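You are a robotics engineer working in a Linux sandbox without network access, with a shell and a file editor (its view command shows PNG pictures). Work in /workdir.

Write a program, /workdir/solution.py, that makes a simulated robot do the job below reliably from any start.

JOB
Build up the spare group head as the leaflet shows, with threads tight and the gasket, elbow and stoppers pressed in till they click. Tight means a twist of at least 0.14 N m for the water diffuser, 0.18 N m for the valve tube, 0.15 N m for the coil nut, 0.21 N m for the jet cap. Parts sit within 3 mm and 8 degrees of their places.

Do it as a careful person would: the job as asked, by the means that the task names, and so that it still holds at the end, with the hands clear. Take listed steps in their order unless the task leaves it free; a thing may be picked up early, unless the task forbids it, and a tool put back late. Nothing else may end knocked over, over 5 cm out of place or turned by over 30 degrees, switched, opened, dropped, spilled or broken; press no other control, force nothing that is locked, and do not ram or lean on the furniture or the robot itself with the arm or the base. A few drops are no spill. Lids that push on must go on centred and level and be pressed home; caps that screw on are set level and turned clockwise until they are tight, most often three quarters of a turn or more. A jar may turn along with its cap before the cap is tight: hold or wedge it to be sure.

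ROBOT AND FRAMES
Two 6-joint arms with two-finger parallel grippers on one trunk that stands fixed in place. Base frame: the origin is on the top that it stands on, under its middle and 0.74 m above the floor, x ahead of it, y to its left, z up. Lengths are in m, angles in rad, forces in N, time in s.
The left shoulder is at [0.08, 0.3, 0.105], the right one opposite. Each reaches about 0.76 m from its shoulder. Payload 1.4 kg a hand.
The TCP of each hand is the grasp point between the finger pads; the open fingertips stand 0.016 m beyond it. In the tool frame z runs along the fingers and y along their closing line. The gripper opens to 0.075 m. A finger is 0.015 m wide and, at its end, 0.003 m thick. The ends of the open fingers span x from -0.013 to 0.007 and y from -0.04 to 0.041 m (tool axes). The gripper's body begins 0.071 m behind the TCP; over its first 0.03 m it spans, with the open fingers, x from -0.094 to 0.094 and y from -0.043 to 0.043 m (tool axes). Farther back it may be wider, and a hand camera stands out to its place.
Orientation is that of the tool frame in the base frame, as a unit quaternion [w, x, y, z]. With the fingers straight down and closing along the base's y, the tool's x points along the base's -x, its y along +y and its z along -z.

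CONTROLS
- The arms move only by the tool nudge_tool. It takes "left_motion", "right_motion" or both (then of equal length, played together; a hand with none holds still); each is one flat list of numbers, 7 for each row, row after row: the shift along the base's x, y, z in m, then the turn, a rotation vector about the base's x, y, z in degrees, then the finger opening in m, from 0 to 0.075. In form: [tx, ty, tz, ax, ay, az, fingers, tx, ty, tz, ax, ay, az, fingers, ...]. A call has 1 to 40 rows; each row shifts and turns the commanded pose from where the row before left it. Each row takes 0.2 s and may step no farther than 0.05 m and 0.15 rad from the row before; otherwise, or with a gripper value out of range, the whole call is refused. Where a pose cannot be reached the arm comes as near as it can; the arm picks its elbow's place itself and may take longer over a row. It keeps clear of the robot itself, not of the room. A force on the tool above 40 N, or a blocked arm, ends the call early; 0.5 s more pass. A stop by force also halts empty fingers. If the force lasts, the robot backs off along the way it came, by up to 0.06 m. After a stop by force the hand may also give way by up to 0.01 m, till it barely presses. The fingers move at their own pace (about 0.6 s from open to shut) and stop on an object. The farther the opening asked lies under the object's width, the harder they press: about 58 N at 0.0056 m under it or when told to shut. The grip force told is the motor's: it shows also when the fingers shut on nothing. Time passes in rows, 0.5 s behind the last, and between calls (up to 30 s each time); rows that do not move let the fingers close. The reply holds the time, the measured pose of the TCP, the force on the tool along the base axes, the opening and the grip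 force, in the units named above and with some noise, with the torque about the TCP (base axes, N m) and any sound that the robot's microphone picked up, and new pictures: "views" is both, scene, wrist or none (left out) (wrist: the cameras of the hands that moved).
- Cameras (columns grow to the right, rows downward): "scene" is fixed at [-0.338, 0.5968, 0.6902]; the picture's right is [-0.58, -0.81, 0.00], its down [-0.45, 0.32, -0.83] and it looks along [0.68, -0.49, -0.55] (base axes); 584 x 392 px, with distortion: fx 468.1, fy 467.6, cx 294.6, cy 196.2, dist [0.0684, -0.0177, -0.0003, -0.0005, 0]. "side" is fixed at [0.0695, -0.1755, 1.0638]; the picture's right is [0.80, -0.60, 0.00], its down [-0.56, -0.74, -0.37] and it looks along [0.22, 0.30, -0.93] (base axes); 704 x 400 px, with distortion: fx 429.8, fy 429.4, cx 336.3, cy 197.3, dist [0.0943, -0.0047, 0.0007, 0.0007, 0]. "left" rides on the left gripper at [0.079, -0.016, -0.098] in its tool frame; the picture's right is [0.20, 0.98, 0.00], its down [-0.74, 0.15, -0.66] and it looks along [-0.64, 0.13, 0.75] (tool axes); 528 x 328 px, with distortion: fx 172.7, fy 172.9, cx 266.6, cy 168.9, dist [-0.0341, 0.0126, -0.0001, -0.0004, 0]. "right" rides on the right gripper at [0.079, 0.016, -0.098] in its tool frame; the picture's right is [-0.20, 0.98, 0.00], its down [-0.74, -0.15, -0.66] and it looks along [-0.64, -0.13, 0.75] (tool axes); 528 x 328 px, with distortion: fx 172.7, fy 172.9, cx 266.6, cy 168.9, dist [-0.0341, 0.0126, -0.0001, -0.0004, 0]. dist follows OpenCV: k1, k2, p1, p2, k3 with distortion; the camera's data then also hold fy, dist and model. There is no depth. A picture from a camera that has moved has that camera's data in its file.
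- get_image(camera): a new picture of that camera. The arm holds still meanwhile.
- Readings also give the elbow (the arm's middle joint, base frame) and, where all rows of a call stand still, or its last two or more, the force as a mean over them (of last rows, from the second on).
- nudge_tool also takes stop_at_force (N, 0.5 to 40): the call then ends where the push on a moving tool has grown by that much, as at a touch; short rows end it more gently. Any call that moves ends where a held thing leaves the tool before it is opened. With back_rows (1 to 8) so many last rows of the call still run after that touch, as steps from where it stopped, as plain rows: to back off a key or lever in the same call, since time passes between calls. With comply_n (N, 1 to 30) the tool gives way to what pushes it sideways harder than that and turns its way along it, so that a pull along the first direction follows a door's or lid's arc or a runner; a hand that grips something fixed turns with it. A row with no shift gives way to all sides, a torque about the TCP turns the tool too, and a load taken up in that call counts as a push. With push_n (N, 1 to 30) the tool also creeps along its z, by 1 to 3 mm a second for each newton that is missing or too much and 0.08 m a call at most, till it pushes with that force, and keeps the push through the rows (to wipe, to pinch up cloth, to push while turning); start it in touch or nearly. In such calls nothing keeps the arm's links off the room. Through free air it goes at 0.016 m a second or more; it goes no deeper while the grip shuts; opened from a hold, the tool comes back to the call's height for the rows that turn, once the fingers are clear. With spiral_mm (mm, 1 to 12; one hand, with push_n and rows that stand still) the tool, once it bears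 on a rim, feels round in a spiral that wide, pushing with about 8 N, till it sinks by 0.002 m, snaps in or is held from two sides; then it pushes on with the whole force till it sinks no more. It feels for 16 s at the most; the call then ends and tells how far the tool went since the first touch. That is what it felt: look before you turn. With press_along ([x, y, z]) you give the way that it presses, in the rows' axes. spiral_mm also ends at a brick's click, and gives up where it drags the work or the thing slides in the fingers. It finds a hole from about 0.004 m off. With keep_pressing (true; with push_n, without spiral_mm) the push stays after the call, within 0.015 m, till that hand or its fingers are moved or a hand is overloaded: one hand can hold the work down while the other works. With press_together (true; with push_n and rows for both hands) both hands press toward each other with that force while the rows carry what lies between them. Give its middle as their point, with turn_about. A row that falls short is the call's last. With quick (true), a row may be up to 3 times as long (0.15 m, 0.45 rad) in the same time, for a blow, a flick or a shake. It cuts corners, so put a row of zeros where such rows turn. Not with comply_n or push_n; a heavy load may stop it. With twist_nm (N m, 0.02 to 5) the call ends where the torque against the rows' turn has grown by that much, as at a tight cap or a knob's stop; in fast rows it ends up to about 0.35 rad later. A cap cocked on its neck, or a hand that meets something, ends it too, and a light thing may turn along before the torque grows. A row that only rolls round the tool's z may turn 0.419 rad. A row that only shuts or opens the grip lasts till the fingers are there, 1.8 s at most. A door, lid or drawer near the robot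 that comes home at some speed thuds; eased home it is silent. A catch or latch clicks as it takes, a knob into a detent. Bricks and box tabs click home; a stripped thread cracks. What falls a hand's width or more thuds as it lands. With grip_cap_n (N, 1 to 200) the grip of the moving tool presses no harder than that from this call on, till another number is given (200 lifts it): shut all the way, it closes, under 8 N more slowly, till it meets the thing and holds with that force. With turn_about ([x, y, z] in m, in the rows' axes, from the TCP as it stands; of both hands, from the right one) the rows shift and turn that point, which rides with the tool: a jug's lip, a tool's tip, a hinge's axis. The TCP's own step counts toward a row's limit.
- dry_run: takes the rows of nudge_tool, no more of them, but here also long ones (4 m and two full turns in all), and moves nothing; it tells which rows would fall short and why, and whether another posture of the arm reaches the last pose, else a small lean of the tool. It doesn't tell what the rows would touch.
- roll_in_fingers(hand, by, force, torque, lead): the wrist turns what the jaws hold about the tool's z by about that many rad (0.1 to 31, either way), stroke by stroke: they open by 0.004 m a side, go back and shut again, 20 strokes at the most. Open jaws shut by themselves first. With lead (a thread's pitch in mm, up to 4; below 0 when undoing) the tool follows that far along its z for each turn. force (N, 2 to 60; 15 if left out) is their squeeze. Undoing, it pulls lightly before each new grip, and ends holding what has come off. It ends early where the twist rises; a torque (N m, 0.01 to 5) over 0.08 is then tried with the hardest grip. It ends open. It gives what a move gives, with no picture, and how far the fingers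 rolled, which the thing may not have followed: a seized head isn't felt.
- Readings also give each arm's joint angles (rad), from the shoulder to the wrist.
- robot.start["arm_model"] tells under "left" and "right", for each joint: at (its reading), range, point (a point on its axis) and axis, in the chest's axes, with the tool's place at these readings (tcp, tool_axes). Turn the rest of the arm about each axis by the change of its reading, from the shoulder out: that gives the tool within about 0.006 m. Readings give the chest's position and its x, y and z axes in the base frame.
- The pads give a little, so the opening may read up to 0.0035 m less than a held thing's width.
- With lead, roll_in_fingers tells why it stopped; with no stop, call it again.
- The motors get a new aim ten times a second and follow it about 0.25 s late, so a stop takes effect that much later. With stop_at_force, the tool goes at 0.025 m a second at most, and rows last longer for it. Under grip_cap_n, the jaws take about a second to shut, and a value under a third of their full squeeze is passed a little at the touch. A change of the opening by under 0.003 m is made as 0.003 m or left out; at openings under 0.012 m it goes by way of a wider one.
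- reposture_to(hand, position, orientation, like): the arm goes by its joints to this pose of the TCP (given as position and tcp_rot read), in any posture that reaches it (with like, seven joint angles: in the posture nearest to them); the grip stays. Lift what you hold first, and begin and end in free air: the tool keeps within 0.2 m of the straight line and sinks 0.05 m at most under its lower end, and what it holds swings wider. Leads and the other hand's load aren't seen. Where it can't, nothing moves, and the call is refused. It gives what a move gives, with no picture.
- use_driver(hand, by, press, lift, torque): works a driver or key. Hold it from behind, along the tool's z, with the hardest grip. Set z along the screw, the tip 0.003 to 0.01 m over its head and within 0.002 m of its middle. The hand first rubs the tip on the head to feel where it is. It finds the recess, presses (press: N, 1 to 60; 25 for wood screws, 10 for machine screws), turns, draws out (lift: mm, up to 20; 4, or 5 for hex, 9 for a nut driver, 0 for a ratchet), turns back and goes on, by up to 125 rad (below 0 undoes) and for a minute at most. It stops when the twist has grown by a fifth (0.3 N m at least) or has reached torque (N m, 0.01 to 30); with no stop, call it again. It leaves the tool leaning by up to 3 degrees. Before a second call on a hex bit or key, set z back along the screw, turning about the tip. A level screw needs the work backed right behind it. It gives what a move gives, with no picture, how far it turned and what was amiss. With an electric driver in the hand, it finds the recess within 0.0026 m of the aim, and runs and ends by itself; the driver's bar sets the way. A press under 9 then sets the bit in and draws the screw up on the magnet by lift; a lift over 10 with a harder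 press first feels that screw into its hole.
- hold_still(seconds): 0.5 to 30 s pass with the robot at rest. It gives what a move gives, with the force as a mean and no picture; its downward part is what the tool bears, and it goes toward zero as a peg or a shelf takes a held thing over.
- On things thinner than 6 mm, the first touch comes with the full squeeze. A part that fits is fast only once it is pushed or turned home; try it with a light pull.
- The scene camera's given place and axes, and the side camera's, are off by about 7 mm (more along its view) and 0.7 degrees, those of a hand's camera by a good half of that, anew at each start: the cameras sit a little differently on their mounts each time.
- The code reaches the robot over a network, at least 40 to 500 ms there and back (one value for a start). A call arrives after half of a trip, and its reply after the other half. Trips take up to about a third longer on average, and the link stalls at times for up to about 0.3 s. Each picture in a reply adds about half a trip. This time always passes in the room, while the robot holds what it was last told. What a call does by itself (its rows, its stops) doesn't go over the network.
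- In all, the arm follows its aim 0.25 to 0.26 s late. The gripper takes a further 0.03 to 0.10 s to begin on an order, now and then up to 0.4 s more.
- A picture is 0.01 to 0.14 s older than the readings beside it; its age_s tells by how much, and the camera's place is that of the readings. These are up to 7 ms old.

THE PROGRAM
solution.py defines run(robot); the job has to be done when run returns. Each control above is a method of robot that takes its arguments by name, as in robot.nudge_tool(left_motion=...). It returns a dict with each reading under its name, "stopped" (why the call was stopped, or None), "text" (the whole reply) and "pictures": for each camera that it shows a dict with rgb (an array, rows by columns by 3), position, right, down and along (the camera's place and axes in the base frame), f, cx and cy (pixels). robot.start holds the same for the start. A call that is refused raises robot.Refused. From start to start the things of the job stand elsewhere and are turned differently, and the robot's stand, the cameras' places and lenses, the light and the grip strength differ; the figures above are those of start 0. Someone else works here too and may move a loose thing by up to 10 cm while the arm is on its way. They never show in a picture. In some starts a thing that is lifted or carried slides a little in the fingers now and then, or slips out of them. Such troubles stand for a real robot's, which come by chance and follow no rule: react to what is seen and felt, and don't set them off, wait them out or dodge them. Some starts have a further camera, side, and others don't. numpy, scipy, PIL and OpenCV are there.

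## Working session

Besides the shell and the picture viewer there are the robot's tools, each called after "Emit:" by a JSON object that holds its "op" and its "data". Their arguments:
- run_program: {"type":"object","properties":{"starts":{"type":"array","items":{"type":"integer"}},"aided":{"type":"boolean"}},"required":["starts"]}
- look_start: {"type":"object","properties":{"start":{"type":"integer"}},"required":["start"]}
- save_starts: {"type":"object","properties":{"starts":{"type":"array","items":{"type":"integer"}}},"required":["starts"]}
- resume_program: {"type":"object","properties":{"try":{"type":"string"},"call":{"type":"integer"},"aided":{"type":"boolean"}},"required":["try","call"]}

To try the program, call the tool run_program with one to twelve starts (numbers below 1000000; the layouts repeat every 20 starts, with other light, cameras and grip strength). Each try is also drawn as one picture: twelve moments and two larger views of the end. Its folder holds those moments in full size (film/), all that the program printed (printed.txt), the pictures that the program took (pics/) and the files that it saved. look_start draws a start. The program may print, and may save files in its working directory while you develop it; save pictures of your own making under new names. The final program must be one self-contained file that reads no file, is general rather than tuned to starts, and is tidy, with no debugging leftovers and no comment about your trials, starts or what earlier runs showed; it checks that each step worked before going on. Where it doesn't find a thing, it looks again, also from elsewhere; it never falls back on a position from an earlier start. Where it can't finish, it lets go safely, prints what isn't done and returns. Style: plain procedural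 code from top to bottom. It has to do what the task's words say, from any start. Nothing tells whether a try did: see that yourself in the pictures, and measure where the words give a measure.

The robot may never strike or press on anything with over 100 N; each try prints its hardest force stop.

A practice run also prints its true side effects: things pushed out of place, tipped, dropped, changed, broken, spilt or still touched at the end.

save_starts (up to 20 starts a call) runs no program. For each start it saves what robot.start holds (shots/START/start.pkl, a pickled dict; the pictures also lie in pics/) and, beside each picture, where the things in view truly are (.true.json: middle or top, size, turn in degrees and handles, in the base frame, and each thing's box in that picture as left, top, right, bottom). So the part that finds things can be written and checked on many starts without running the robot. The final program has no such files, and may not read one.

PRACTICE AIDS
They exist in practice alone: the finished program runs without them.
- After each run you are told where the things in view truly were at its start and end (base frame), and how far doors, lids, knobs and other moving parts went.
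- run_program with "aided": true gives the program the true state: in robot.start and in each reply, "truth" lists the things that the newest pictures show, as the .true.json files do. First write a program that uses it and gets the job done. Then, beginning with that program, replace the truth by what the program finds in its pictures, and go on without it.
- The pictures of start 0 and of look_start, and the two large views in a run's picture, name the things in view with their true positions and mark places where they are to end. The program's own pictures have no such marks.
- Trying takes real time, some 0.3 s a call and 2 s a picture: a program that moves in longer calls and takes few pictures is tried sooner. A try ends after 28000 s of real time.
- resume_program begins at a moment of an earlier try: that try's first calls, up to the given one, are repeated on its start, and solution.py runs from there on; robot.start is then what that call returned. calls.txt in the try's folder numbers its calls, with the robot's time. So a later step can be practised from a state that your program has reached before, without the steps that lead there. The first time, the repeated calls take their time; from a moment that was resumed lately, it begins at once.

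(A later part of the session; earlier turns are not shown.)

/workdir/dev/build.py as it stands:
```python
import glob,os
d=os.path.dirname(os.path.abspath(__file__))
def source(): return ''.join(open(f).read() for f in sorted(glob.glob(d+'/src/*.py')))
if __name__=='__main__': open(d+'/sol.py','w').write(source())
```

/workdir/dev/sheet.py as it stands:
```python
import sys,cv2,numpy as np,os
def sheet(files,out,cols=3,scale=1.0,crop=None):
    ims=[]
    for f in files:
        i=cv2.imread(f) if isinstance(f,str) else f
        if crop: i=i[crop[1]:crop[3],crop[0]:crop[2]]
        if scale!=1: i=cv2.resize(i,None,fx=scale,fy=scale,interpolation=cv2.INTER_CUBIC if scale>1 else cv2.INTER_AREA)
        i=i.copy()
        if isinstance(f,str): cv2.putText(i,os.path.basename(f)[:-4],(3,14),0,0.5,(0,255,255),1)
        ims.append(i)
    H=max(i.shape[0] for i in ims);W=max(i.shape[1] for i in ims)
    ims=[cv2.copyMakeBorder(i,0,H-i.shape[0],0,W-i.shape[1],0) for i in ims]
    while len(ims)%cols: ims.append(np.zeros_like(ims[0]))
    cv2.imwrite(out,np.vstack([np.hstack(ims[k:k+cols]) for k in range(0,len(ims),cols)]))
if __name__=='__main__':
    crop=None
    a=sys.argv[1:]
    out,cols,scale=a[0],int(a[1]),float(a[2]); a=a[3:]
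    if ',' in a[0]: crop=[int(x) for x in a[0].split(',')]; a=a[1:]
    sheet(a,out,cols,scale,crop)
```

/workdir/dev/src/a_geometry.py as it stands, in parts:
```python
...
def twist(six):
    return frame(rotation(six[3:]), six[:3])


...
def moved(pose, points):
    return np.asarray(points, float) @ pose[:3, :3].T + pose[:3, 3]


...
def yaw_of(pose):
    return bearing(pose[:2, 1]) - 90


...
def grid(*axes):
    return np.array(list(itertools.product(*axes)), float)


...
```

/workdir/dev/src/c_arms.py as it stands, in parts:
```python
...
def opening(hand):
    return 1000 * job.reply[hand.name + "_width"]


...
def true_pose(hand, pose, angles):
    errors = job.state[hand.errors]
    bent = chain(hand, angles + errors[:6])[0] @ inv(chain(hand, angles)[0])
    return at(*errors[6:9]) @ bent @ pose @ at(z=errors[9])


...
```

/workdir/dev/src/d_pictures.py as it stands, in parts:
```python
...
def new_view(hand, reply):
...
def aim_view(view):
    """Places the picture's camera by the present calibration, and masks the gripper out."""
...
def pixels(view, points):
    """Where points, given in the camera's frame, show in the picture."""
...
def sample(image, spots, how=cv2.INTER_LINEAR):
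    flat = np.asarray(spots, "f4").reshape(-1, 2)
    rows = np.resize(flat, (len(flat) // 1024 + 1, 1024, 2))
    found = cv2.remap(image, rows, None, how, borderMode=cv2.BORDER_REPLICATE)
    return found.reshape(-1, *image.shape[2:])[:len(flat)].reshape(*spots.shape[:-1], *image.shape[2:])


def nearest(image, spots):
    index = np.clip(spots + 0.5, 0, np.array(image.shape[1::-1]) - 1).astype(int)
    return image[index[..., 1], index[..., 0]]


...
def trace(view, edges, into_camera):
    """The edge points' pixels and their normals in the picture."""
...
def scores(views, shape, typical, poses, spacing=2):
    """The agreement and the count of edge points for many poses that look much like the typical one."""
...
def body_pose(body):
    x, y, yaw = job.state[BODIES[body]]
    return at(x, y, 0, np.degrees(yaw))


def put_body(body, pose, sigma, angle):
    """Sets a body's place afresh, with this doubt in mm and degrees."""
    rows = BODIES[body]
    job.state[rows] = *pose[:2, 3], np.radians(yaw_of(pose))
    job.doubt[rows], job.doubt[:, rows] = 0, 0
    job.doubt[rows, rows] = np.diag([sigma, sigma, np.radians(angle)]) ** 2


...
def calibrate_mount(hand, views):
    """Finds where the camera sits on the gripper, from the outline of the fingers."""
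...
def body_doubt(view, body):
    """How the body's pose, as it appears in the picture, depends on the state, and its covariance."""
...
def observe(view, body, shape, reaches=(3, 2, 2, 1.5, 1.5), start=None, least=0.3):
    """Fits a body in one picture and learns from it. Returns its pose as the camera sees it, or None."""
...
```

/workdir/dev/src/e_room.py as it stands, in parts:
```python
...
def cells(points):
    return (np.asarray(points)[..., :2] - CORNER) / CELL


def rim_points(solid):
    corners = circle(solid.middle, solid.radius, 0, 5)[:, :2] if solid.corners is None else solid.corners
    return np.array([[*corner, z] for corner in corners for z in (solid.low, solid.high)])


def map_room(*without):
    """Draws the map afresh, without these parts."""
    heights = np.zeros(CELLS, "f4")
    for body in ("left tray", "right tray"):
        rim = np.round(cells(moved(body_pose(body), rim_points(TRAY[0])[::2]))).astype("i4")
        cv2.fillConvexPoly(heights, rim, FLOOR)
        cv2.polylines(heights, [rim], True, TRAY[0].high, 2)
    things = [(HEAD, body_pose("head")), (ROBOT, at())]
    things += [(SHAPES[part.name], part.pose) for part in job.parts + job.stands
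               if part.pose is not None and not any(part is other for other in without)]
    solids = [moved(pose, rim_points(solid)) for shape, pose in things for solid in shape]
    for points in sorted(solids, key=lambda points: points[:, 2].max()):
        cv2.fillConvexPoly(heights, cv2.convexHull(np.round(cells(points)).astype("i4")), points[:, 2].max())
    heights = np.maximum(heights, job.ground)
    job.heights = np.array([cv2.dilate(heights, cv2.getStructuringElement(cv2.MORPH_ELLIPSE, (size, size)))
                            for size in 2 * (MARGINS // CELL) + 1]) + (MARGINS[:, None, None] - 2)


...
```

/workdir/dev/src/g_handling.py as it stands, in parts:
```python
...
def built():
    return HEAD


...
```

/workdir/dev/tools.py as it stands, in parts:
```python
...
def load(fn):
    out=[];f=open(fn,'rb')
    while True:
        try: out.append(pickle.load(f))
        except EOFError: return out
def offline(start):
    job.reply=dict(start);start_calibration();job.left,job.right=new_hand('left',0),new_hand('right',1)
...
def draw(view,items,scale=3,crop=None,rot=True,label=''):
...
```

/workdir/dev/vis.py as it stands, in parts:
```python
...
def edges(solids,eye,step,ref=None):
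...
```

Emit:
{"op": "run_program", "data": {"starts": [0,11,12,13,14,15,16,17,18,19], "aided": true}}

```text
start 0: the program ran to its end; ended at 57 s after 22 calls; force stops 0; side effects: none; picture: runs/032_start0/film.png
truly, at the start (base frame, m): spare group head middle [0.276, 0.053, 0.028], turned -164.0 degrees; shower cup middle [0.253, 0.437, 0.016], turned -90.0 degrees; valve seal middle [0.243, 0.36, 0.02], turned -90.0 degrees; valve plunger middle [0.298, 0.504, 0.014], turned 43.0 degrees; solenoid coil middle [0.354, 0.325, 0.024], turned -90.0 degrees; coil washer middle [0.246, -0.117, 0.019], turned -90.0 degrees; flow jet middle [0.286, -0.18, 0.017], turned 25.0 degrees; jet strainer middle [0.315, -0.344, 0.011], turned 28.0 degrees; copper ring middle [0.356, -0.18, 0.019], turned -90.0 degrees; water diffuser middle [0.246, 0.303, 0.012], turned -90.0 degrees; blue gasket middle [0.343, 0.433, 0.01], turned -90.0 degrees; valve tube middle [0.301, 0.3, 0.041], turned -90.0 degrees; coil nut middle [0.301, -0.117, 0.011], turned -90.0 degrees; drain elbow middle [0.358, -0.117, 0.017], turned -90.0 degrees; jet cap middle [0.365, -0.236, 0.019], turned 144.0 degrees; red stopper middle [0.272, -0.241, 0.016], turned -131.0 degrees
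truly, at the end (base frame, m): spare group head middle [0.276, 0.053, 0.028], turned -164.0 degrees; shower cup middle [0.253, 0.437, 0.016], turned -90.0 degrees; valve seal middle [0.243, 0.36, 0.02], turned -90.0 degrees; valve plunger middle [0.298, 0.504, 0.014], turned 43.0 degrees; solenoid coil middle [0.354, 0.325, 0.024], turned -90.0 degrees; coil washer middle [0.246, -0.117, 0.019], turned -90.0 degrees; flow jet middle [0.286, -0.18, 0.017], turned 25.0 degrees; jet strainer middle [0.315, -0.344, 0.011], turned 28.0 degrees; copper ring middle [0.356, -0.18, 0.019], turned -90.0 degrees; water diffuser middle [0.246, 0.303, 0.012], turned -90.0 degrees; blue gasket middle [0.343, 0.433, 0.01], turned -90.0 degrees; valve tube middle [0.301, 0.3, 0.041], turned -90.0 degrees; coil nut middle [0.301, -0.117, 0.011], turned -90.0 degrees; drain elbow middle [0.358, -0.117, 0.017], turned -90.0 degrees; jet cap middle [0.365, -0.236, 0.019], turned 144.0 degrees; red stopper middle [0.272, -0.241, 0.016], turned -131.0 degrees

start 11: the program ran to its end; ended at 70 s after 22 calls; force stops 0; side effects: none; picture: runs/032_start11/film.png
truly, at the start (base frame, m): spare group head middle [0.218, 0.142, 0.028], turned -6.0 degrees; shower cup middle [0.253, 0.437, 0.016], turned -90.0 degrees; valve seal middle [0.243, 0.36, 0.02], turned -90.0 degrees; valve plunger middle [0.357, 0.369, 0.02], turned -44.0 degrees; solenoid coil middle [0.354, 0.325, 0.024], turned -90.0 degrees; coil washer middle [0.246, -0.117, 0.019], turned -90.0 degrees; flow jet middle [0.285, -0.232, 0.017], turned 178.0 degrees; jet strainer middle [0.237, -0.343, 0.011], turned -141.0 degrees; copper ring middle [0.356, -0.18, 0.019], turned -90.0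 degrees; water diffuser middle [0.246, 0.303, 0.012], turned -90.0 degrees; blue gasket middle [0.343, 0.433, 0.01], turned -90.0 degrees; valve tube middle [0.301, 0.3, 0.041], turned -90.0 degrees; coil nut middle [0.301, -0.117, 0.011], turned -90.0 degrees; drain elbow middle [0.358, -0.117, 0.017], turned -90.0 degrees; jet cap middle [0.318, -0.341, 0.013], turned 78.0 degrees; red stopper middle [0.266, -0.179, 0.016], turned 26.0 degrees
truly, at the end (base frame, m): spare group head middle [0.218, 0.142, 0.028], turned -6.0 degrees; shower cup middle [0.253, 0.437, 0.016], turned -90.0 degrees; valve seal middle [0.243, 0.36, 0.02], turned -90.0 degrees; valve plunger middle [0.357, 0.369, 0.02], turned -44.0 degrees; solenoid coil middle [0.354, 0.325, 0.024], turned -90.0 degrees; coil washer middle [0.246, -0.117, 0.019], turned -90.0 degrees; flow jet middle [0.285, -0.232, 0.017], turned 178.0 degrees; jet strainer middle [0.237, -0.343, 0.011], turned -141.0 degrees; copper ring middle [0.356, -0.18, 0.019], turned -90.0 degrees; water diffuser middle [0.246, 0.303, 0.012], turned -90.0 degrees; blue gasket middle [0.343, 0.433, 0.01], turned -90.0 degrees; valve tube middle [0.301, 0.3, 0.041], turned -90.0 degrees; coil nut middle [0.301, -0.117, 0.011], turned -90.0 degrees; drain elbow middle [0.358, -0.117, 0.017], turned -90.0 degrees; jet cap middle [0.318, -0.341, 0.013], turned 78.0 degrees; red stopper middle [0.266, -0.179, 0.016], turned 26.0 degrees

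start 12: the program ran to its end; ended at 62 s after 22 calls; force stops 0; side effects: none; picture: runs/032_start12/film.png
truly, at the start (base frame, m): spare group head middle [0.282, 0.146, 0.028], turned -51.0 degrees; shower cup middle [0.241, 0.482, 0.016], turned -177.0 degrees; valve seal middle [0.243, 0.403, 0.02], turned -91.0 degrees; valve plunger middle [0.301, 0.399, 0.02], turned -91.0 degrees; solenoid coil middle [0.354, 0.367, 0.024], turned -91.0 degrees; coil washer middle [0.246, -0.067, 0.019], turned -90.0 degrees; flow jet middle [0.294, -0.285, 0.011], turned 32.0 degrees; jet strainer middle [0.244, -0.151, 0.017], turned -82.0 degrees; copper ring middle [0.356, -0.13, 0.019], turned -90.0 degrees; water diffuser middle [0.245, 0.346, 0.012], turned -91.0 degrees; blue gasket middle [0.344, 0.475, 0.01], turned -91.0 degrees; valve tube middle [0.3, 0.342, 0.041], turned -91.0 degrees; coil nut middle [0.301, -0.067, 0.011], turned -90.0 degrees; drain elbow middle [0.358, -0.067, 0.017], turned -90.0 degrees; jet cap middle [0.365, -0.206, 0.019], turned -123.0 degrees; red stopper middle [0.353, -0.296, 0.01], turned -168.0 degrees
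truly, at the end (base frame, m): spare group head middle [0.282, 0.146, 0.028], turned -51.0 degrees; shower cup middle [0.241, 0.482, 0.016], turned -177.0 degrees; valve seal middle [0.243, 0.403, 0.02], turned -91.0 degrees; valve plunger middle [0.301, 0.399, 0.02], turned -91.0 degrees; solenoid coil middle [0.354, 0.367, 0.024], turned -91.0 degrees; coil washer middle [0.246, -0.067, 0.019], turned -90.0 degrees; flow jet middle [0.294, -0.285, 0.011], turned 32.0 degrees; jet strainer middle [0.244, -0.151, 0.017], turned -82.0 degrees; copper ring middle [0.356, -0.13, 0.019], turned -90.0 degrees; water diffuser middle [0.245, 0.346, 0.012], turned -91.0 degrees; blue gasket middle [0.344, 0.475, 0.01], turned -91.0 degrees; valve tube middle [0.3, 0.342, 0.041], turned -91.0 degrees; coil nut middle [0.301, -0.067, 0.011], turned -90.0 degrees; drain elbow middle [0.358, -0.067, 0.017], turned -90.0 degrees; jet cap middle [0.365, -0.206, 0.019], turned -123.0 degrees; red stopper middle [0.353, -0.296, 0.01], turned -168.0 degrees

start 13: the program ran to its end; ended at 57 s after 22 calls; force stops 0; side effects: none; picture: runs/032_start13/film.png
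truly, at the start (base frame, m): spare group head middle [0.237, 0.014, 0.028], turned -174.0 degrees; shower cup middle [0.242, 0.378, 0.016], turned -86.0 degrees; valve seal middle [0.238, 0.301, 0.02], turned -86.0 degrees; valve plunger middle [0.276, 0.332, 0.02], turned 5.0 degrees; solenoid coil middle [0.351, 0.274, 0.024], turned -86.0 degrees; coil washer middle [0.246, -0.167, 0.019], turned -90.0 degrees; flow jet middle [0.242, -0.322, 0.017], turned -3.0 degrees; jet strainer middle [0.358, -0.305, 0.017], turned 80.0 degrees; copper ring middle [0.356, -0.23, 0.019], turned -90.0 degrees; water diffuser middle [0.245, 0.244, 0.012], turned -86.0 degrees; blue gasket middle [0.344, 0.394, 0.01], turned -69.0 degrees; valve tube middle [0.301, 0.245, 0.041], turned -86.0 degrees; coil nut middle [0.301, -0.167, 0.011], turned -90.0 degrees; drain elbow middle [0.358, -0.167, 0.017], turned -90.0 degrees; jet cap middle [0.366, -0.396, 0.013], turned 94.0 degrees; red stopper middle [0.287, -0.345, 0.016], turned 114.0 degrees
truly, at the end (base frame, m): spare group head middle [0.237, 0.014, 0.028], turned -174.0 degrees; shower cup middle [0.242, 0.378, 0.016], turned -86.0 degrees; valve seal middle [0.238, 0.301, 0.02], turned -86.0 degrees; valve plunger middle [0.276, 0.332, 0.02], turned 5.0 degrees; solenoid coil middle [0.351, 0.274, 0.024], turned -86.0 degrees; coil washer middle [0.246, -0.167, 0.019], turned -90.0 degrees; flow jet middle [0.242, -0.322, 0.017], turned -3.0 degrees; jet strainer middle [0.358, -0.305, 0.017], turned 80.0 degrees; copper ring middle [0.356, -0.23, 0.019], turned -90.0 degrees; water diffuser middle [0.245, 0.244, 0.012], turned -86.0 degrees; blue gasket middle [0.344, 0.394, 0.01], turned -69.0 degrees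; valve tube middle [0.301, 0.245, 0.041], turned -86.0 degrees; coil nut middle [0.301, -0.167, 0.011], turned -90.0 degrees; drain elbow middle [0.358, -0.167, 0.017], turned -90.0 degrees; jet cap middle [0.366, -0.396, 0.013], turned 94.0 degrees; red stopper middle [0.287, -0.345, 0.016], turned 114.0 degrees

start 14: the program ran to its end; ended at 64 s after 22 calls; force stops 0; side effects: none; picture: runs/032_start14/film.png
truly, at the start (base frame, m): spare group head middle [0.247, 0.061, 0.028], turned -173.0 degrees; shower cup middle [0.253, 0.387, 0.016], turned -90.0 degrees; valve seal middle [0.243, 0.31, 0.02], turned -90.0 degrees; valve plunger middle [0.282, 0.325, 0.02], turned 87.0 degrees; solenoid coil middle [0.354, 0.275, 0.024], turned -90.0 degrees; coil washer middle [0.246, -0.167, 0.019], turned -90.0 degrees; flow jet middle [0.299, -0.278, 0.017], turned -10.0 degrees; jet strainer middle [0.353, -0.273, 0.017], turned -58.0 degrees; copper ring middle [0.356, -0.23, 0.019], turned -90.0 degrees; water diffuser middle [0.246, 0.253, 0.012], turned -90.0 degrees; blue gasket middle [0.343, 0.383, 0.01], turned -90.0 degrees; valve tube middle [0.301, 0.25, 0.041], turned -90.0 degrees; coil nut middle [0.301, -0.167, 0.011], turned -90.0 degrees; drain elbow middle [0.358, -0.167, 0.017], turned -90.0 degrees; jet cap middle [0.299, -0.391, 0.013], turned -70.0 degrees; red stopper middle [0.368, -0.347, 0.016], turned 97.0 degrees
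truly, at the end (base frame, m): spare group head middle [0.247, 0.061, 0.028], turned -173.0 degrees; shower cup middle [0.253, 0.387, 0.016], turned -90.0 degrees; valve seal middle [0.243, 0.31, 0.02], turned -90.0 degrees; valve plunger middle [0.282, 0.325, 0.02], turned 87.0 degrees; solenoid coil middle [0.354, 0.275, 0.024], turned -90.0 degrees; coil washer middle [0.246, -0.167, 0.019], turned -90.0 degrees; flow jet middle [0.299, -0.278, 0.017], turned -10.0 degrees; jet strainer middle [0.353, -0.273, 0.017], turned -58.0 degrees; copper ring middle [0.356, -0.23, 0.019], turned -90.0 degrees; water diffuser middle [0.246, 0.253, 0.012], turned -90.0 degrees; blue gasket middle [0.343, 0.383, 0.01], turned -90.0 degrees; valve tube middle [0.301, 0.25, 0.041], turned -90.0 degrees; coil nut middle [0.301, -0.167, 0.011], turned -90.0 degrees; drain elbow middle [0.358, -0.167, 0.017], turned -90.0 degrees; jet cap middle [0.299, -0.391, 0.013], turned -70.0 degrees; red stopper middle [0.368, -0.347, 0.016], turned 97.0 degrees

start 15: the program ran to its end; ended at 64 s after 22 calls; force stops 0; side effects: none; picture: runs/032_start15/film.png
truly, at the start (base frame, m): spare group head middle [0.233, 0.05, 0.028], turned 47.0 degrees; shower cup middle [0.253, 0.387, 0.016], turned -90.0 degrees; valve seal middle [0.243, 0.31, 0.02], turned -90.0 degrees; valve plunger middle [0.301, 0.307, 0.02], turned -90.0 degrees; solenoid coil middle [0.354, 0.275, 0.024], turned -90.0 degrees; coil washer middle [0.246, -0.167, 0.019], turned -90.0 degrees; flow jet middle [0.307, -0.244, 0.017], turned -86.0 degrees; jet strainer middle [0.312, -0.314, 0.017], turned 72.0 degrees; copper ring middle [0.356, -0.23, 0.019], turned -90.0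 degrees; water diffuser middle [0.246, 0.253, 0.012], turned -90.0 degrees; blue gasket middle [0.343, 0.383, 0.01], turned -90.0 degrees; valve tube middle [0.301, 0.25, 0.041], turned -90.0 degrees; coil nut middle [0.301, -0.167, 0.011], turned -90.0 degrees; drain elbow middle [0.358, -0.167, 0.017], turned -90.0 degrees; jet cap middle [0.353, -0.303, 0.019], turned -90.0 degrees; red stopper middle [0.347, -0.39, 0.01], turned -175.0 degrees
truly, at the end (base frame, m): spare group head middle [0.233, 0.05, 0.028], turned 47.0 degrees; shower cup middle [0.253, 0.387, 0.016], turned -90.0 degrees; valve seal middle [0.243, 0.31, 0.02], turned -90.0 degrees; valve plunger middle [0.301, 0.307, 0.02], turned -90.0 degrees; solenoid coil middle [0.354, 0.275, 0.024], turned -90.0 degrees; coil washer middle [0.246, -0.167, 0.019], turned -90.0 degrees; flow jet middle [0.307, -0.244, 0.017], turned -86.0 degrees; jet strainer middle [0.312, -0.314, 0.017], turned 72.0 degrees; copper ring middle [0.356, -0.23, 0.019], turned -90.0 degrees; water diffuser middle [0.246, 0.253, 0.012], turned -90.0 degrees; blue gasket middle [0.343, 0.383, 0.01], turned -90.0 degrees; valve tube middle [0.301, 0.25, 0.041], turned -90.0 degrees; coil nut middle [0.301, -0.167, 0.011], turned -90.0 degrees; drain elbow middle [0.358, -0.167, 0.017], turned -90.0 degrees; jet cap middle [0.353, -0.303, 0.019], turned -90.0 degrees; red stopper middle [0.347, -0.39, 0.01], turned -175.0 degrees

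start 16: the program ran to its end; ended at 57 s after 22 calls; force stops 0; side effects: none; picture: runs/032_start16/film.png
truly, at the start (base frame, m): spare group head middle [0.243, 0.049, 0.028], turned 141.0 degrees; shower cup middle [0.25, 0.407, 0.016], turned -60.0 degrees; valve seal middle [0.243, 0.31, 0.02], turned -90.0 degrees; valve plunger middle [0.3, 0.284, 0.02], turned -135.0 degrees; solenoid coil middle [0.354, 0.275, 0.024], turned -90.0 degrees; coil washer middle [0.246, -0.167, 0.019], turned -90.0 degrees; flow jet middle [0.362, -0.385, 0.006], turned -3.0 degrees; jet strainer middle [0.266, -0.311, 0.017], turned 78.0 degrees; copper ring middle [0.356, -0.23, 0.019], turned -90.0 degrees; water diffuser middle [0.246, 0.253, 0.012], turned -90.0 degrees; blue gasket middle [0.349, 0.4, 0.01], turned -107.0 degrees; valve tube middle [0.301, 0.25, 0.041], turned -90.0 degrees; coil nut middle [0.301, -0.167, 0.011], turned -90.0 degrees; drain elbow middle [0.358, -0.167, 0.017], turned -90.0 degrees; jet cap middle [0.322, -0.394, 0.013], turned 81.0 degrees; red stopper middle [0.263, -0.39, 0.01], turned 174.0 degrees
truly, at the end (base frame, m): spare group head middle [0.243, 0.049, 0.028], turned 141.0 degrees; shower cup middle [0.25, 0.407, 0.016], turned -60.0 degrees; valve seal middle [0.243, 0.31, 0.02], turned -90.0 degrees; valve plunger middle [0.3, 0.284, 0.02], turned -135.0 degrees; solenoid coil middle [0.354, 0.275, 0.024], turned -90.0 degrees; coil washer middle [0.246, -0.167, 0.019], turned -90.0 degrees; flow jet middle [0.362, -0.385, 0.006], turned -3.0 degrees; jet strainer middle [0.266, -0.311, 0.017], turned 78.0 degrees; copper ring middle [0.356, -0.23, 0.019], turned -90.0 degrees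; water diffuser middle [0.246, 0.253, 0.012], turned -90.0 degrees; blue gasket middle [0.349, 0.4, 0.01], turned -107.0 degrees; valve tube middle [0.301, 0.25, 0.041], turned -90.0 degrees; coil nut middle [0.301, -0.167, 0.011], turned -90.0 degrees; drain elbow middle [0.358, -0.167, 0.017], turned -90.0 degrees; jet cap middle [0.322, -0.394, 0.013], turned 81.0 degrees; red stopper middle [0.263, -0.39, 0.01], turned 174.0 degrees

start 17: the program ran to its end; ended at 55 s after 22 calls; force stops 0; side effects: none; picture: runs/032_start17/film.png
truly, at the start (base frame, m): spare group head middle [0.225, -0.005, 0.028], turned 0.0 degrees; shower cup middle [0.253, 0.287, 0.016], turned -90.0 degrees; valve seal middle [0.243, 0.21, 0.02], turned -90.0 degrees; valve plunger middle [0.352, 0.217, 0.02], turned -175.0 degrees; solenoid coil middle [0.354, 0.175, 0.024], turned -90.0 degrees; coil washer middle [0.246, -0.267, 0.019], turned -90.0 degrees; flow jet middle [0.321, -0.41, 0.017], turned -136.0 degrees; jet strainer middle [0.278, -0.359, 0.017], turned -163.0 degrees; copper ring middle [0.356, -0.33, 0.019], turned -90.0 degrees; water diffuser middle [0.246, 0.153, 0.012], turned -90.0 degrees; blue gasket middle [0.343, 0.283, 0.01], turned -90.0 degrees; valve tube middle [0.301, 0.15, 0.041], turned -90.0 degrees; coil nut middle [0.301, -0.267, 0.011], turned -90.0 degrees; drain elbow middle [0.358, -0.267, 0.017], turned -90.0 degrees; jet cap middle [0.352, -0.483, 0.013], turned -77.0 degrees; red stopper middle [0.281, -0.49, 0.01], turned -29.0 degrees
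truly, at the end (base frame, m): spare group head middle [0.225, -0.005, 0.028], turned 0.0 degrees; shower cup middle [0.253, 0.287, 0.016], turned -90.0 degrees; valve seal middle [0.243, 0.21, 0.02], turned -90.0 degrees; valve plunger middle [0.352, 0.217, 0.02], turned -175.0 degrees; solenoid coil middle [0.354, 0.175, 0.024], turned -90.0 degrees; coil washer middle [0.246, -0.267, 0.019], turned -90.0 degrees; flow jet middle [0.321, -0.41, 0.017], turned -136.0 degrees; jet strainer middle [0.278, -0.359, 0.017], turned -163.0 degrees; copper ring middle [0.356, -0.33, 0.019], turned -90.0 degrees; water diffuser middle [0.246, 0.153, 0.012], turned -90.0 degrees; blue gasket middle [0.343, 0.283, 0.01], turned -90.0 degrees; valve tube middle [0.301, 0.15, 0.041], turned -90.0 degrees; coil nut middle [0.301, -0.267, 0.011], turned -90.0 degrees; drain elbow middle [0.358, -0.267, 0.017], turned -90.0 degrees; jet cap middle [0.352, -0.483, 0.013], turned -77.0 degrees; red stopper middle [0.281, -0.49, 0.01], turned -29.0 degrees

start 18: the program ran to its end; ended at 68 s after 22 calls; force stops 0; side effects: none; picture: runs/032_start18/film.png
truly, at the start (base frame, m): spare group head middle [0.257, 0.017, 0.028], turned -152.0 degrees; shower cup middle [0.253, 0.387, 0.016], turned -90.0 degrees; valve seal middle [0.243, 0.31, 0.02], turned -90.0 degrees; valve plunger middle [0.301, 0.307, 0.02], turned -90.0 degrees; solenoid coil middle [0.354, 0.275, 0.024], turned -90.0 degrees; coil washer middle [0.246, -0.167, 0.019], turned -90.0 degrees; flow jet middle [0.257, -0.343, 0.017], turned 44.0 degrees; jet strainer middle [0.348, -0.39, 0.011], turned 150.0 degrees; copper ring middle [0.356, -0.23, 0.019], turned -90.0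 degrees; water diffuser middle [0.246, 0.253, 0.012], turned -90.0 degrees; blue gasket middle [0.343, 0.383, 0.01], turned -90.0 degrees; valve tube middle [0.301, 0.25, 0.041], turned -90.0 degrees; coil nut middle [0.301, -0.167, 0.011], turned -90.0 degrees; drain elbow middle [0.358, -0.167, 0.017], turned -90.0 degrees; jet cap middle [0.261, -0.393, 0.013], turned 166.0 degrees; red stopper middle [0.244, -0.246, 0.016], turned 105.0 degrees
truly, at the end (base frame, m): spare group head middle [0.257, 0.017, 0.028], turned -152.0 degrees; shower cup middle [0.253, 0.387, 0.016], turned -90.0 degrees; valve seal middle [0.243, 0.31, 0.02], turned -90.0 degrees; valve plunger middle [0.301, 0.307, 0.02], turned -90.0 degrees; solenoid coil middle [0.354, 0.275, 0.024], turned -90.0 degrees; coil washer middle [0.246, -0.167, 0.019], turned -90.0 degrees; flow jet middle [0.257, -0.343, 0.017], turned 44.0 degrees; jet strainer middle [0.348, -0.39, 0.011], turned 150.0 degrees; copper ring middle [0.356, -0.23, 0.019], turned -90.0 degrees; water diffuser middle [0.246, 0.253, 0.012], turned -90.0 degrees; blue gasket middle [0.343, 0.383, 0.01], turned -90.0 degrees; valve tube middle [0.301, 0.25, 0.041], turned -90.0 degrees; coil nut middle [0.301, -0.167, 0.011], turned -90.0 degrees; drain elbow middle [0.358, -0.167, 0.017], turned -90.0 degrees; jet cap middle [0.261, -0.393, 0.013], turned 166.0 degrees; red stopper middle [0.244, -0.246, 0.016], turned 105.0 degrees

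start 19: the program ran to its end; ended at 59 s after 22 calls; force stops 0; side effects: none; picture: runs/032_start19/film.png
truly, at the start (base frame, m): spare group head middle [0.223, 0.086, 0.028], turned 149.0 degrees; shower cup middle [0.25, 0.425, 0.016], turned -87.0 degrees; valve seal middle [0.244, 0.348, 0.02], turned -87.0 degrees; valve plunger middle [0.261, 0.501, 0.014], turned 60.0 degrees; solenoid coil middle [0.356, 0.319, 0.024], turned -87.0 degrees; coil washer middle [0.246, -0.117, 0.019], turned -90.0 degrees; flow jet middle [0.232, -0.277, 0.012], turned 174.0 degrees; jet strainer middle [0.287, -0.218, 0.017], turned 151.0 degrees; copper ring middle [0.356, -0.18, 0.019], turned -90.0 degrees; water diffuser middle [0.25, 0.291, 0.012], turned -87.0 degrees; blue gasket middle [0.34, 0.426, 0.01], turned -87.0 degrees; valve tube middle [0.305, 0.291, 0.041], turned -87.0 degrees; coil nut middle [0.301, -0.117, 0.011], turned -90.0 degrees; drain elbow middle [0.358, -0.117, 0.017], turned -90.0 degrees; jet cap middle [0.282, -0.345, 0.013], turned 12.0 degrees; red stopper middle [0.327, -0.294, 0.016], turned -173.0 degrees
truly, at the end (base frame, m): spare group head middle [0.223, 0.086, 0.028], turned 149.0 degrees; shower cup middle [0.25, 0.425, 0.016], turned -87.0 degrees; valve seal middle [0.244, 0.348, 0.02], turned -87.0 degrees; valve plunger middle [0.261, 0.501, 0.014], turned 60.0 degrees; solenoid coil middle [0.356, 0.319, 0.024], turned -87.0 degrees; coil washer middle [0.246, -0.117, 0.019], turned -90.0 degrees; flow jet middle [0.232, -0.277, 0.012], turned 174.0 degrees; jet strainer middle [0.287, -0.218, 0.017], turned 151.0 degrees; copper ring middle [0.356, -0.18, 0.019], turned -90.0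 degrees; water diffuser middle [0.25, 0.291, 0.012], turned -87.0 degrees; blue gasket middle [0.34, 0.426, 0.01], turned -87.0 degrees; valve tube middle [0.305, 0.291, 0.041], turned -87.0 degrees; coil nut middle [0.301, -0.117, 0.011], turned -90.0 degrees; drain elbow middle [0.358, -0.117, 0.017], turned -90.0 degrees; jet cap middle [0.282, -0.345, 0.013], turned 12.0 degrees; red stopper middle [0.327, -0.294, 0.016], turned -173.0 degrees
```

```bash
cd /workdir; cat >> dev/tools.py <<'E'

def survey_log(k):
    """Start, views and true things of a logged survey."""
    log=load((glob.glob('/workdir/runs/03[12]_start%d/log.pkl'%k))[0]);start=log[0][3];offline(start);views=[];T={}
    for n,nm,kw,r in log:
        job.reply={**job.reply,**r}
        for h in('left','right'):
            if h in r['pictures']: views.append(new_view(getattr(job,h),r))
        t=r.get('truth') or [];t=t.get('things',t) if isinstance(t,dict) else t
        for x in t: T[x['name'],tuple(np.round(x['centre'],2))]=x
    return views,list(T.values())
E
cat > dev/t15.py <<'E'
import sys; sys.path.insert(0,'/workdir/dev')
from tools import *
views,T=survey_log(16)
print([(t['name'],t['centre'],t.get('size')) for t in T if t['name'] not in SHAPES])
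sheet([draw(v,[],0.85) for v in views[:2]+views[2:12:1][:8]+views[12:18]],'/tmp/a.png',4)
E
python dev/t15.py
```

```text
[('spare group head', [0.243, 0.049, 0.028], [0.25, 0.116, 0.056])]
```

View /tmp/a.png

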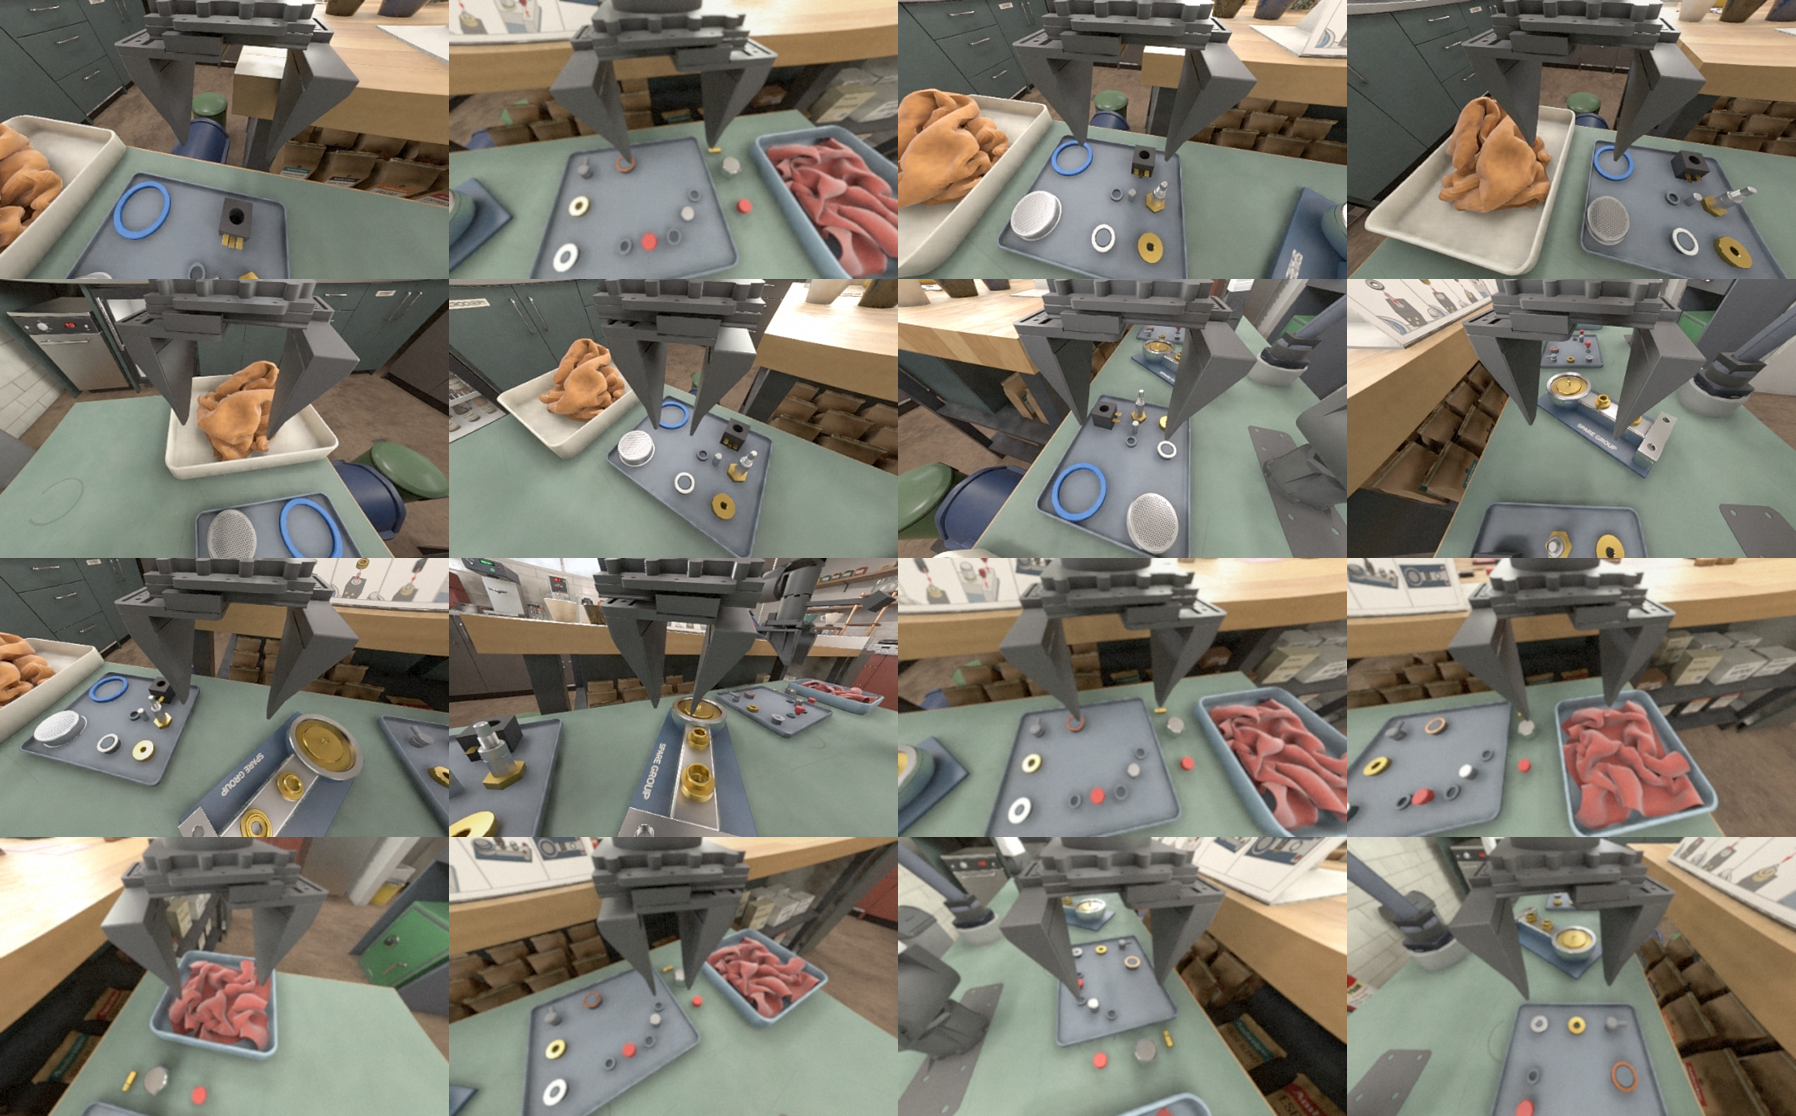

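```bash
cd /workdir; cat > dev/src/f_survey.py <<'E'

# ---------------------------------------------------------------- finding the head and the trays

# Where the left hand looks from: x, y, z, heading, lean, opening. The right hand does the mirror image.
LOOKOUTS = [(300, 300, 140, 0, 0, 75), (270, 460, 150, 0, 0, 75), (250, 480, 150, 70, 0, 75), (245, 330, 140, 20, 0, 30),
            (300, 360, 130, -85, 0, 75), (290, 170, 130, -100, 0, 75), (270, 140, 140, 0, 0, 75),
            (230, 100, 110, -40, 25, 30), (200, 100, 130, 20, 0, 75), (290, 260, 160, 40, 15, 75)]


def chroma(colours):
    """Green against red and blue against green, whatever the brightness."""
    return np.diff(np.log(colours + 8), axis=-1)


def map_points(z, every=2):
    rows, columns = np.mgrid[:CELLS[0]:every, :CELLS[1]:every]
    return np.dstack([CORNER[0] + CELL * columns, CORNER[1] + CELL * rows, z + 0 * rows])


def glimpse(view, points, farthest=520):
    """The picture's colours at these points, and how much each counts."""
    ahead = moved(inv(view.camera), points)
    spots = pixels(view, ahead)
    distance = norm(ahead, axis=-1)
    weight = nearest(view.free, spots) * (ahead[..., 2] > 0.4 * distance) * (distance < farthest) * (250 / distance) ** 3
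    return sample(cv2.GaussianBlur(view.image, (0, 0), 0.8), spots), weight


def learn_tint(hand, views):
    """Notes the table's colour, which is the greenest around, as this hand's camera shows it."""
    points = grid(np.arange(120, 380, 8), np.arange(-500, 500, 8), [0])
    tints = np.vstack([chroma(colours[weight > 0]) for colours, weight in (glimpse(view, points) for view in views)])
    green = tints[:, 0] - tints[:, 1]
    hand.tint = np.median(tints[green > np.percentile(green, 70)], axis=0)
    for _ in range(3):
        hand.tint = np.median(tints[norm(tints - hand.tint, axis=1) < 0.06], axis=0)


def table_and_blue(view, points):
    """Whether the points look like the table, whether like the trays and the head's plate, and their weights."""
    colours, weight = glimpse(view, points)
    tint = chroma(colours) - view.hand.tint
    return norm(tint, axis=-1) < 0.075, (tint[..., 1] > 0.11) & (tint[..., 0] > -0.17), weight


def colour_maps(views):
    total = np.zeros((3, *map_points(0).shape[:2]), "f4")
    for view in views:
        table, blue, weight = table_and_blue(view, map_points(4))
        total += weight * np.array([table, blue, 1 + 0 * weight])
    return total[:2] / (total[2] + 0.05), total[2] / (total[2] + 0.05)


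def best_rectangle(inside, around, halves, allowed):
    """The pose of the rectangle that is best filled by one map and framed by the other, and its merit."""
    offsets = 2 * CELL * np.dstack(np.mgrid[-42:43, -42:43][::-1])
    best = -np.inf, None
    for yaw in range(-90, 90, 4):
        beyond = (np.abs(offsets @ at(yaw=yaw)[:2, :2]) - halves).max(2)
        kernels = [mask / mask.sum() for mask in (beyond < 0, (beyond > 0) & (beyond < 20))]
        merit = allowed * (cv2.filter2D(inside, -1, kernels[0]) + cv2.filter2D(around, -1, kernels[1]) / 2)
        cell = np.unravel_index(merit.argmax(), merit.shape)
        best = max(best, (merit[cell], at(*map_points(0)[cell], yaw)), key=lambda choice: choice[0])
    return best


def body_shape(body):
    return built() if body == "head" else TRAY


def in_sight(view, body):
    """How much of the body the picture shows, weighted by how near it is."""
    corners = body_shape(body)[0].corners
    points = grid(*np.linspace(corners.min(0), corners.max(0), 9).T, [10])
    return np.minimum(glimpse(view, moved(body_pose(body), points))[1], 1).mean()


def catch(view, body):
    """Searches a picture for a body as widely as the doubt about it asks. Returns the fit."""
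    aim_view(view)
    shape, guess, prior = body_shape(body), body_pose(body), body_doubt(view, body)[1]
    poses = guess[None]
    for share in (1, 0.5, 0.25):
        draws = np.random.default_rng(0).multivariate_normal(np.zeros(6), prior * share ** 2, 900 // len(poses))
        poses = np.vstack([poses, [pose @ twist(draw) for pose in poses for draw in draws]])
        total, count = scores([view], shape, guess, poses, 6)
        poses = poses[np.argsort(-total / np.sqrt(count + 10))[:6]]
    fits = [fit([view], shape, guess, prior, (6, 4, 3, 2, 2), pose) for pose in (guess, *poses[:3])]
    return max(fits, key=lambda found: found.total)


def take_in(views, bodies, least):
    """Learns from each picture that shows these bodies well, those that leave the least doubt first."""
    pairs = [(view, body) for view in views for body in bodies if in_sight(view, body) > 0.15]
    seen = set()
    while pairs:
        merits = [in_sight(view, body) / np.trace(body_doubt(view, body)[1][:3, :3]) ** 0.25 for view, body in pairs]
        view, body = pairs.pop(np.argmax(merits))
        found = catch(view, body)
        ok = observe(view, body, body_shape(body), start=found.pose, least=least) is not None
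        VERBOSE(view, body, found, ok)
        if ok:
            seen.add(body)
            for other in views:
                other.tool = true_pose(other.hand, other.pose, other.angles)
                other.camera = other.tool @ other.mount
    return seen


def find_bodies(views, bodies):
    """Finds these bodies afresh: roughly by their colours, then exactly by their edges."""
    (table, blue), known = colour_maps(views)
    x, y = map_points(0)[..., 0], map_points(0)[..., 1]
    for body in BODIES:
        if body in bodies and body == "head":
            other = known - table
            for tray in ("left tray", "right tray"):
                other[(np.abs(moved(inv(body_pose(tray)), map_points(0))[..., :2]) < [94, 114]).all(2)] = 0
            pose = best_rectangle(other + blue / 2, 1 - other, [125, 58], (x > 150) & (x < 420) & (np.abs(y) < 300))[1]
        elif body in bodies:
            side = 1 if body == "left tray" else -1
            pose = best_rectangle(blue, 1 - blue, [94, 114], (x > 150) & (x < 420) & (side * y > 60))[1]
        else:
            continue
        put_body(body, pose, 12, 5)
    if "head" in bodies:
        ends = [body_pose("head") @ at(yaw=yaw) for yaw in (0, 180)]
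        merits = []
        for pose in ends:
            put_body("head", pose, 12, 5)
            merits.append(sum(catch(view, "head").total for view in sorted(views, key=lambda view: -in_sight(view, "head"))[:3]))
        put_body("head", ends[np.argmax(merits)], 12, 5)
        VERBOSE(None, merits, None, None)
    return take_in(views, bodies, 0.3)
E
cat >> dev/tools.py <<'E'
def VERBOSE(*a): pass
def true_head(T):
    H=[t for t in T if t['name']=='spare group head'][0];return at(1000*H['centre'][0],1000*H['centre'][1],0,H['yaw'])
E
cat > dev/t16.py <<'E'
import sys; sys.path.insert(0,'/workdir/dev')
import tools,time
from tools import *
os.makedirs('/tmp/cal',exist_ok=True)
for k in map(int,sys.argv[1:]):
    views,T=survey_log(k);t0=time.process_time();out=[]
    def V(view,body,found,ok):
        if view is None: out.append('ends %d/%d'%tuple(body))
        else: out.append('%s%d:%d%s'%(body[0],[v is view for v in views].index(True),100*found.match,'' if ok else '!'))
    tools.VERBOSE=V
    for h in(job.left,job.right):
        own=[v for v in views if v.hand is h];calibrate_mount(h,own[1:6])
        for v in own: aim_view(v)
        learn_tint(h,own)
    seen=find_bodies(views,BODIES)
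    e=inv(true_head(T))@body_pose('head')
    print(k,'t%.0f'%(time.process_time()-t0),len(seen),'head err',e[:2,3].round(1),'%.1f'%yaw_of(e),*[np.r_[body_pose(b)[:2,3],yaw_of(body_pose(b))].round() for b in list(BODIES)[1:]],'\n   ',*out,flush=True)
    pickle.dump((job.state,job.doubt,job.left.tint,job.right.tint),open(f'/tmp/cal/{k}.pkl','wb'))
E
export OMP_NUM_THREADS=1; python dev/t16.py 16 0 & python dev/t16.py 8 5; wait
```

```text
16 t9 2 head err [-200.7  214.5] -51.0 [304. 327.   0.] [ 295. -247.   -0.] 
    ends 217/249 h1:12! r1:68 r12:64 r21:64 r15:66 r16:69 r18:62 r17:73 r19:68 r13:71 r20:65 h12:9! h18:18! h15:12! l2:64 l6:69 l5:65 l11:59 l3:57 l0:76 l8:65 l4:64 l7:71 l9:53 h19:12! h21:9! h16:13! h17:21! l10:54 h13:15! h20:22! h9:25!
8 t10 2 head err [ 253.9 -177.3] -203.0 [300. 426.  -0.] [ 302. -143.    0.] 
    ends 339/380 h18:18! h19:17! r17:72 r18:69 r19:65 r20:69 r12:63 r15:61 r21:61 r1:67 r16:66 h17:14! h20:16! l3:68 l4:72 l2:74 l6:60 l5:67 l0:79 l11:58 l8:58 h12:11! h15:17! r13:56 r9:48 r10:58 r8:59 h9:21! h21:12! h10:20! h16:8! h8:16! h13:22!
0 t9 2 head err [ 76.3 237.1] 70.0 [302. 377.   0.] [ 304. -195.    1.] 
    ends 277/283 h18:19! l6:74 l2:68 l5:67 l3:65 l0:75 l11:65 l4:70 l8:71 h17:13! h19:14! h12:9! r17:74 r18:70 r19:55 r12:67 r15:60 r21:69 r20:65 r1:70 r16:72 r13:67 h15:13! h20:16! h21:21! h16:14! r9:58 r10:68 h13:15! h9:24! h10:19!
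5 t9 2 head err [ -78.7 -274.1] 76.0 [246. 274.   0.] [ 247. -295.    0.] 
    ends 293/302 h15:14! r15:74 r16:70 r1:73 r12:72 r21:71 r18:68 r13:68 r17:73 r20:66 r19:70 h16:13! h18:18! h12:12! l5:71 l6:73 l0:75 l2:75 l11:74 l8:72 l7:73 l3:74 l10:60 l9:56 h1:11! r14:67 h21:12! h17:22! h13:10! h20:21! h14:30! h19:22!
```

```bash
cd /workdir; cat > dev/t17.py <<'E'
import sys; sys.path.insert(0,'/workdir/dev')
from tools import *
ims=[]
for k in (16,0,8,5):
    views,T=survey_log(k)
    for h in(job.left,job.right):
        own=[v for v in views if v.hand is h];learn_tint(h,own)
    (table,blue),known=colour_maps(views)
    im=(255*np.dstack([blue,table,known-table-blue])).clip(0,255).astype('u1')
    cv2.polylines(im,[np.round(cells(moved(true_head(T),rim_points(HEAD[0])[::2]))/2).astype('i4')],True,(255,255,255))
    ims.append(cv2.resize(im[30:370,40:190],None,fx=2,fy=2))
cv2.imwrite('/tmp/a.png',np.hstack(ims))
E
python dev/t17.py
```

```text
(no output)
```

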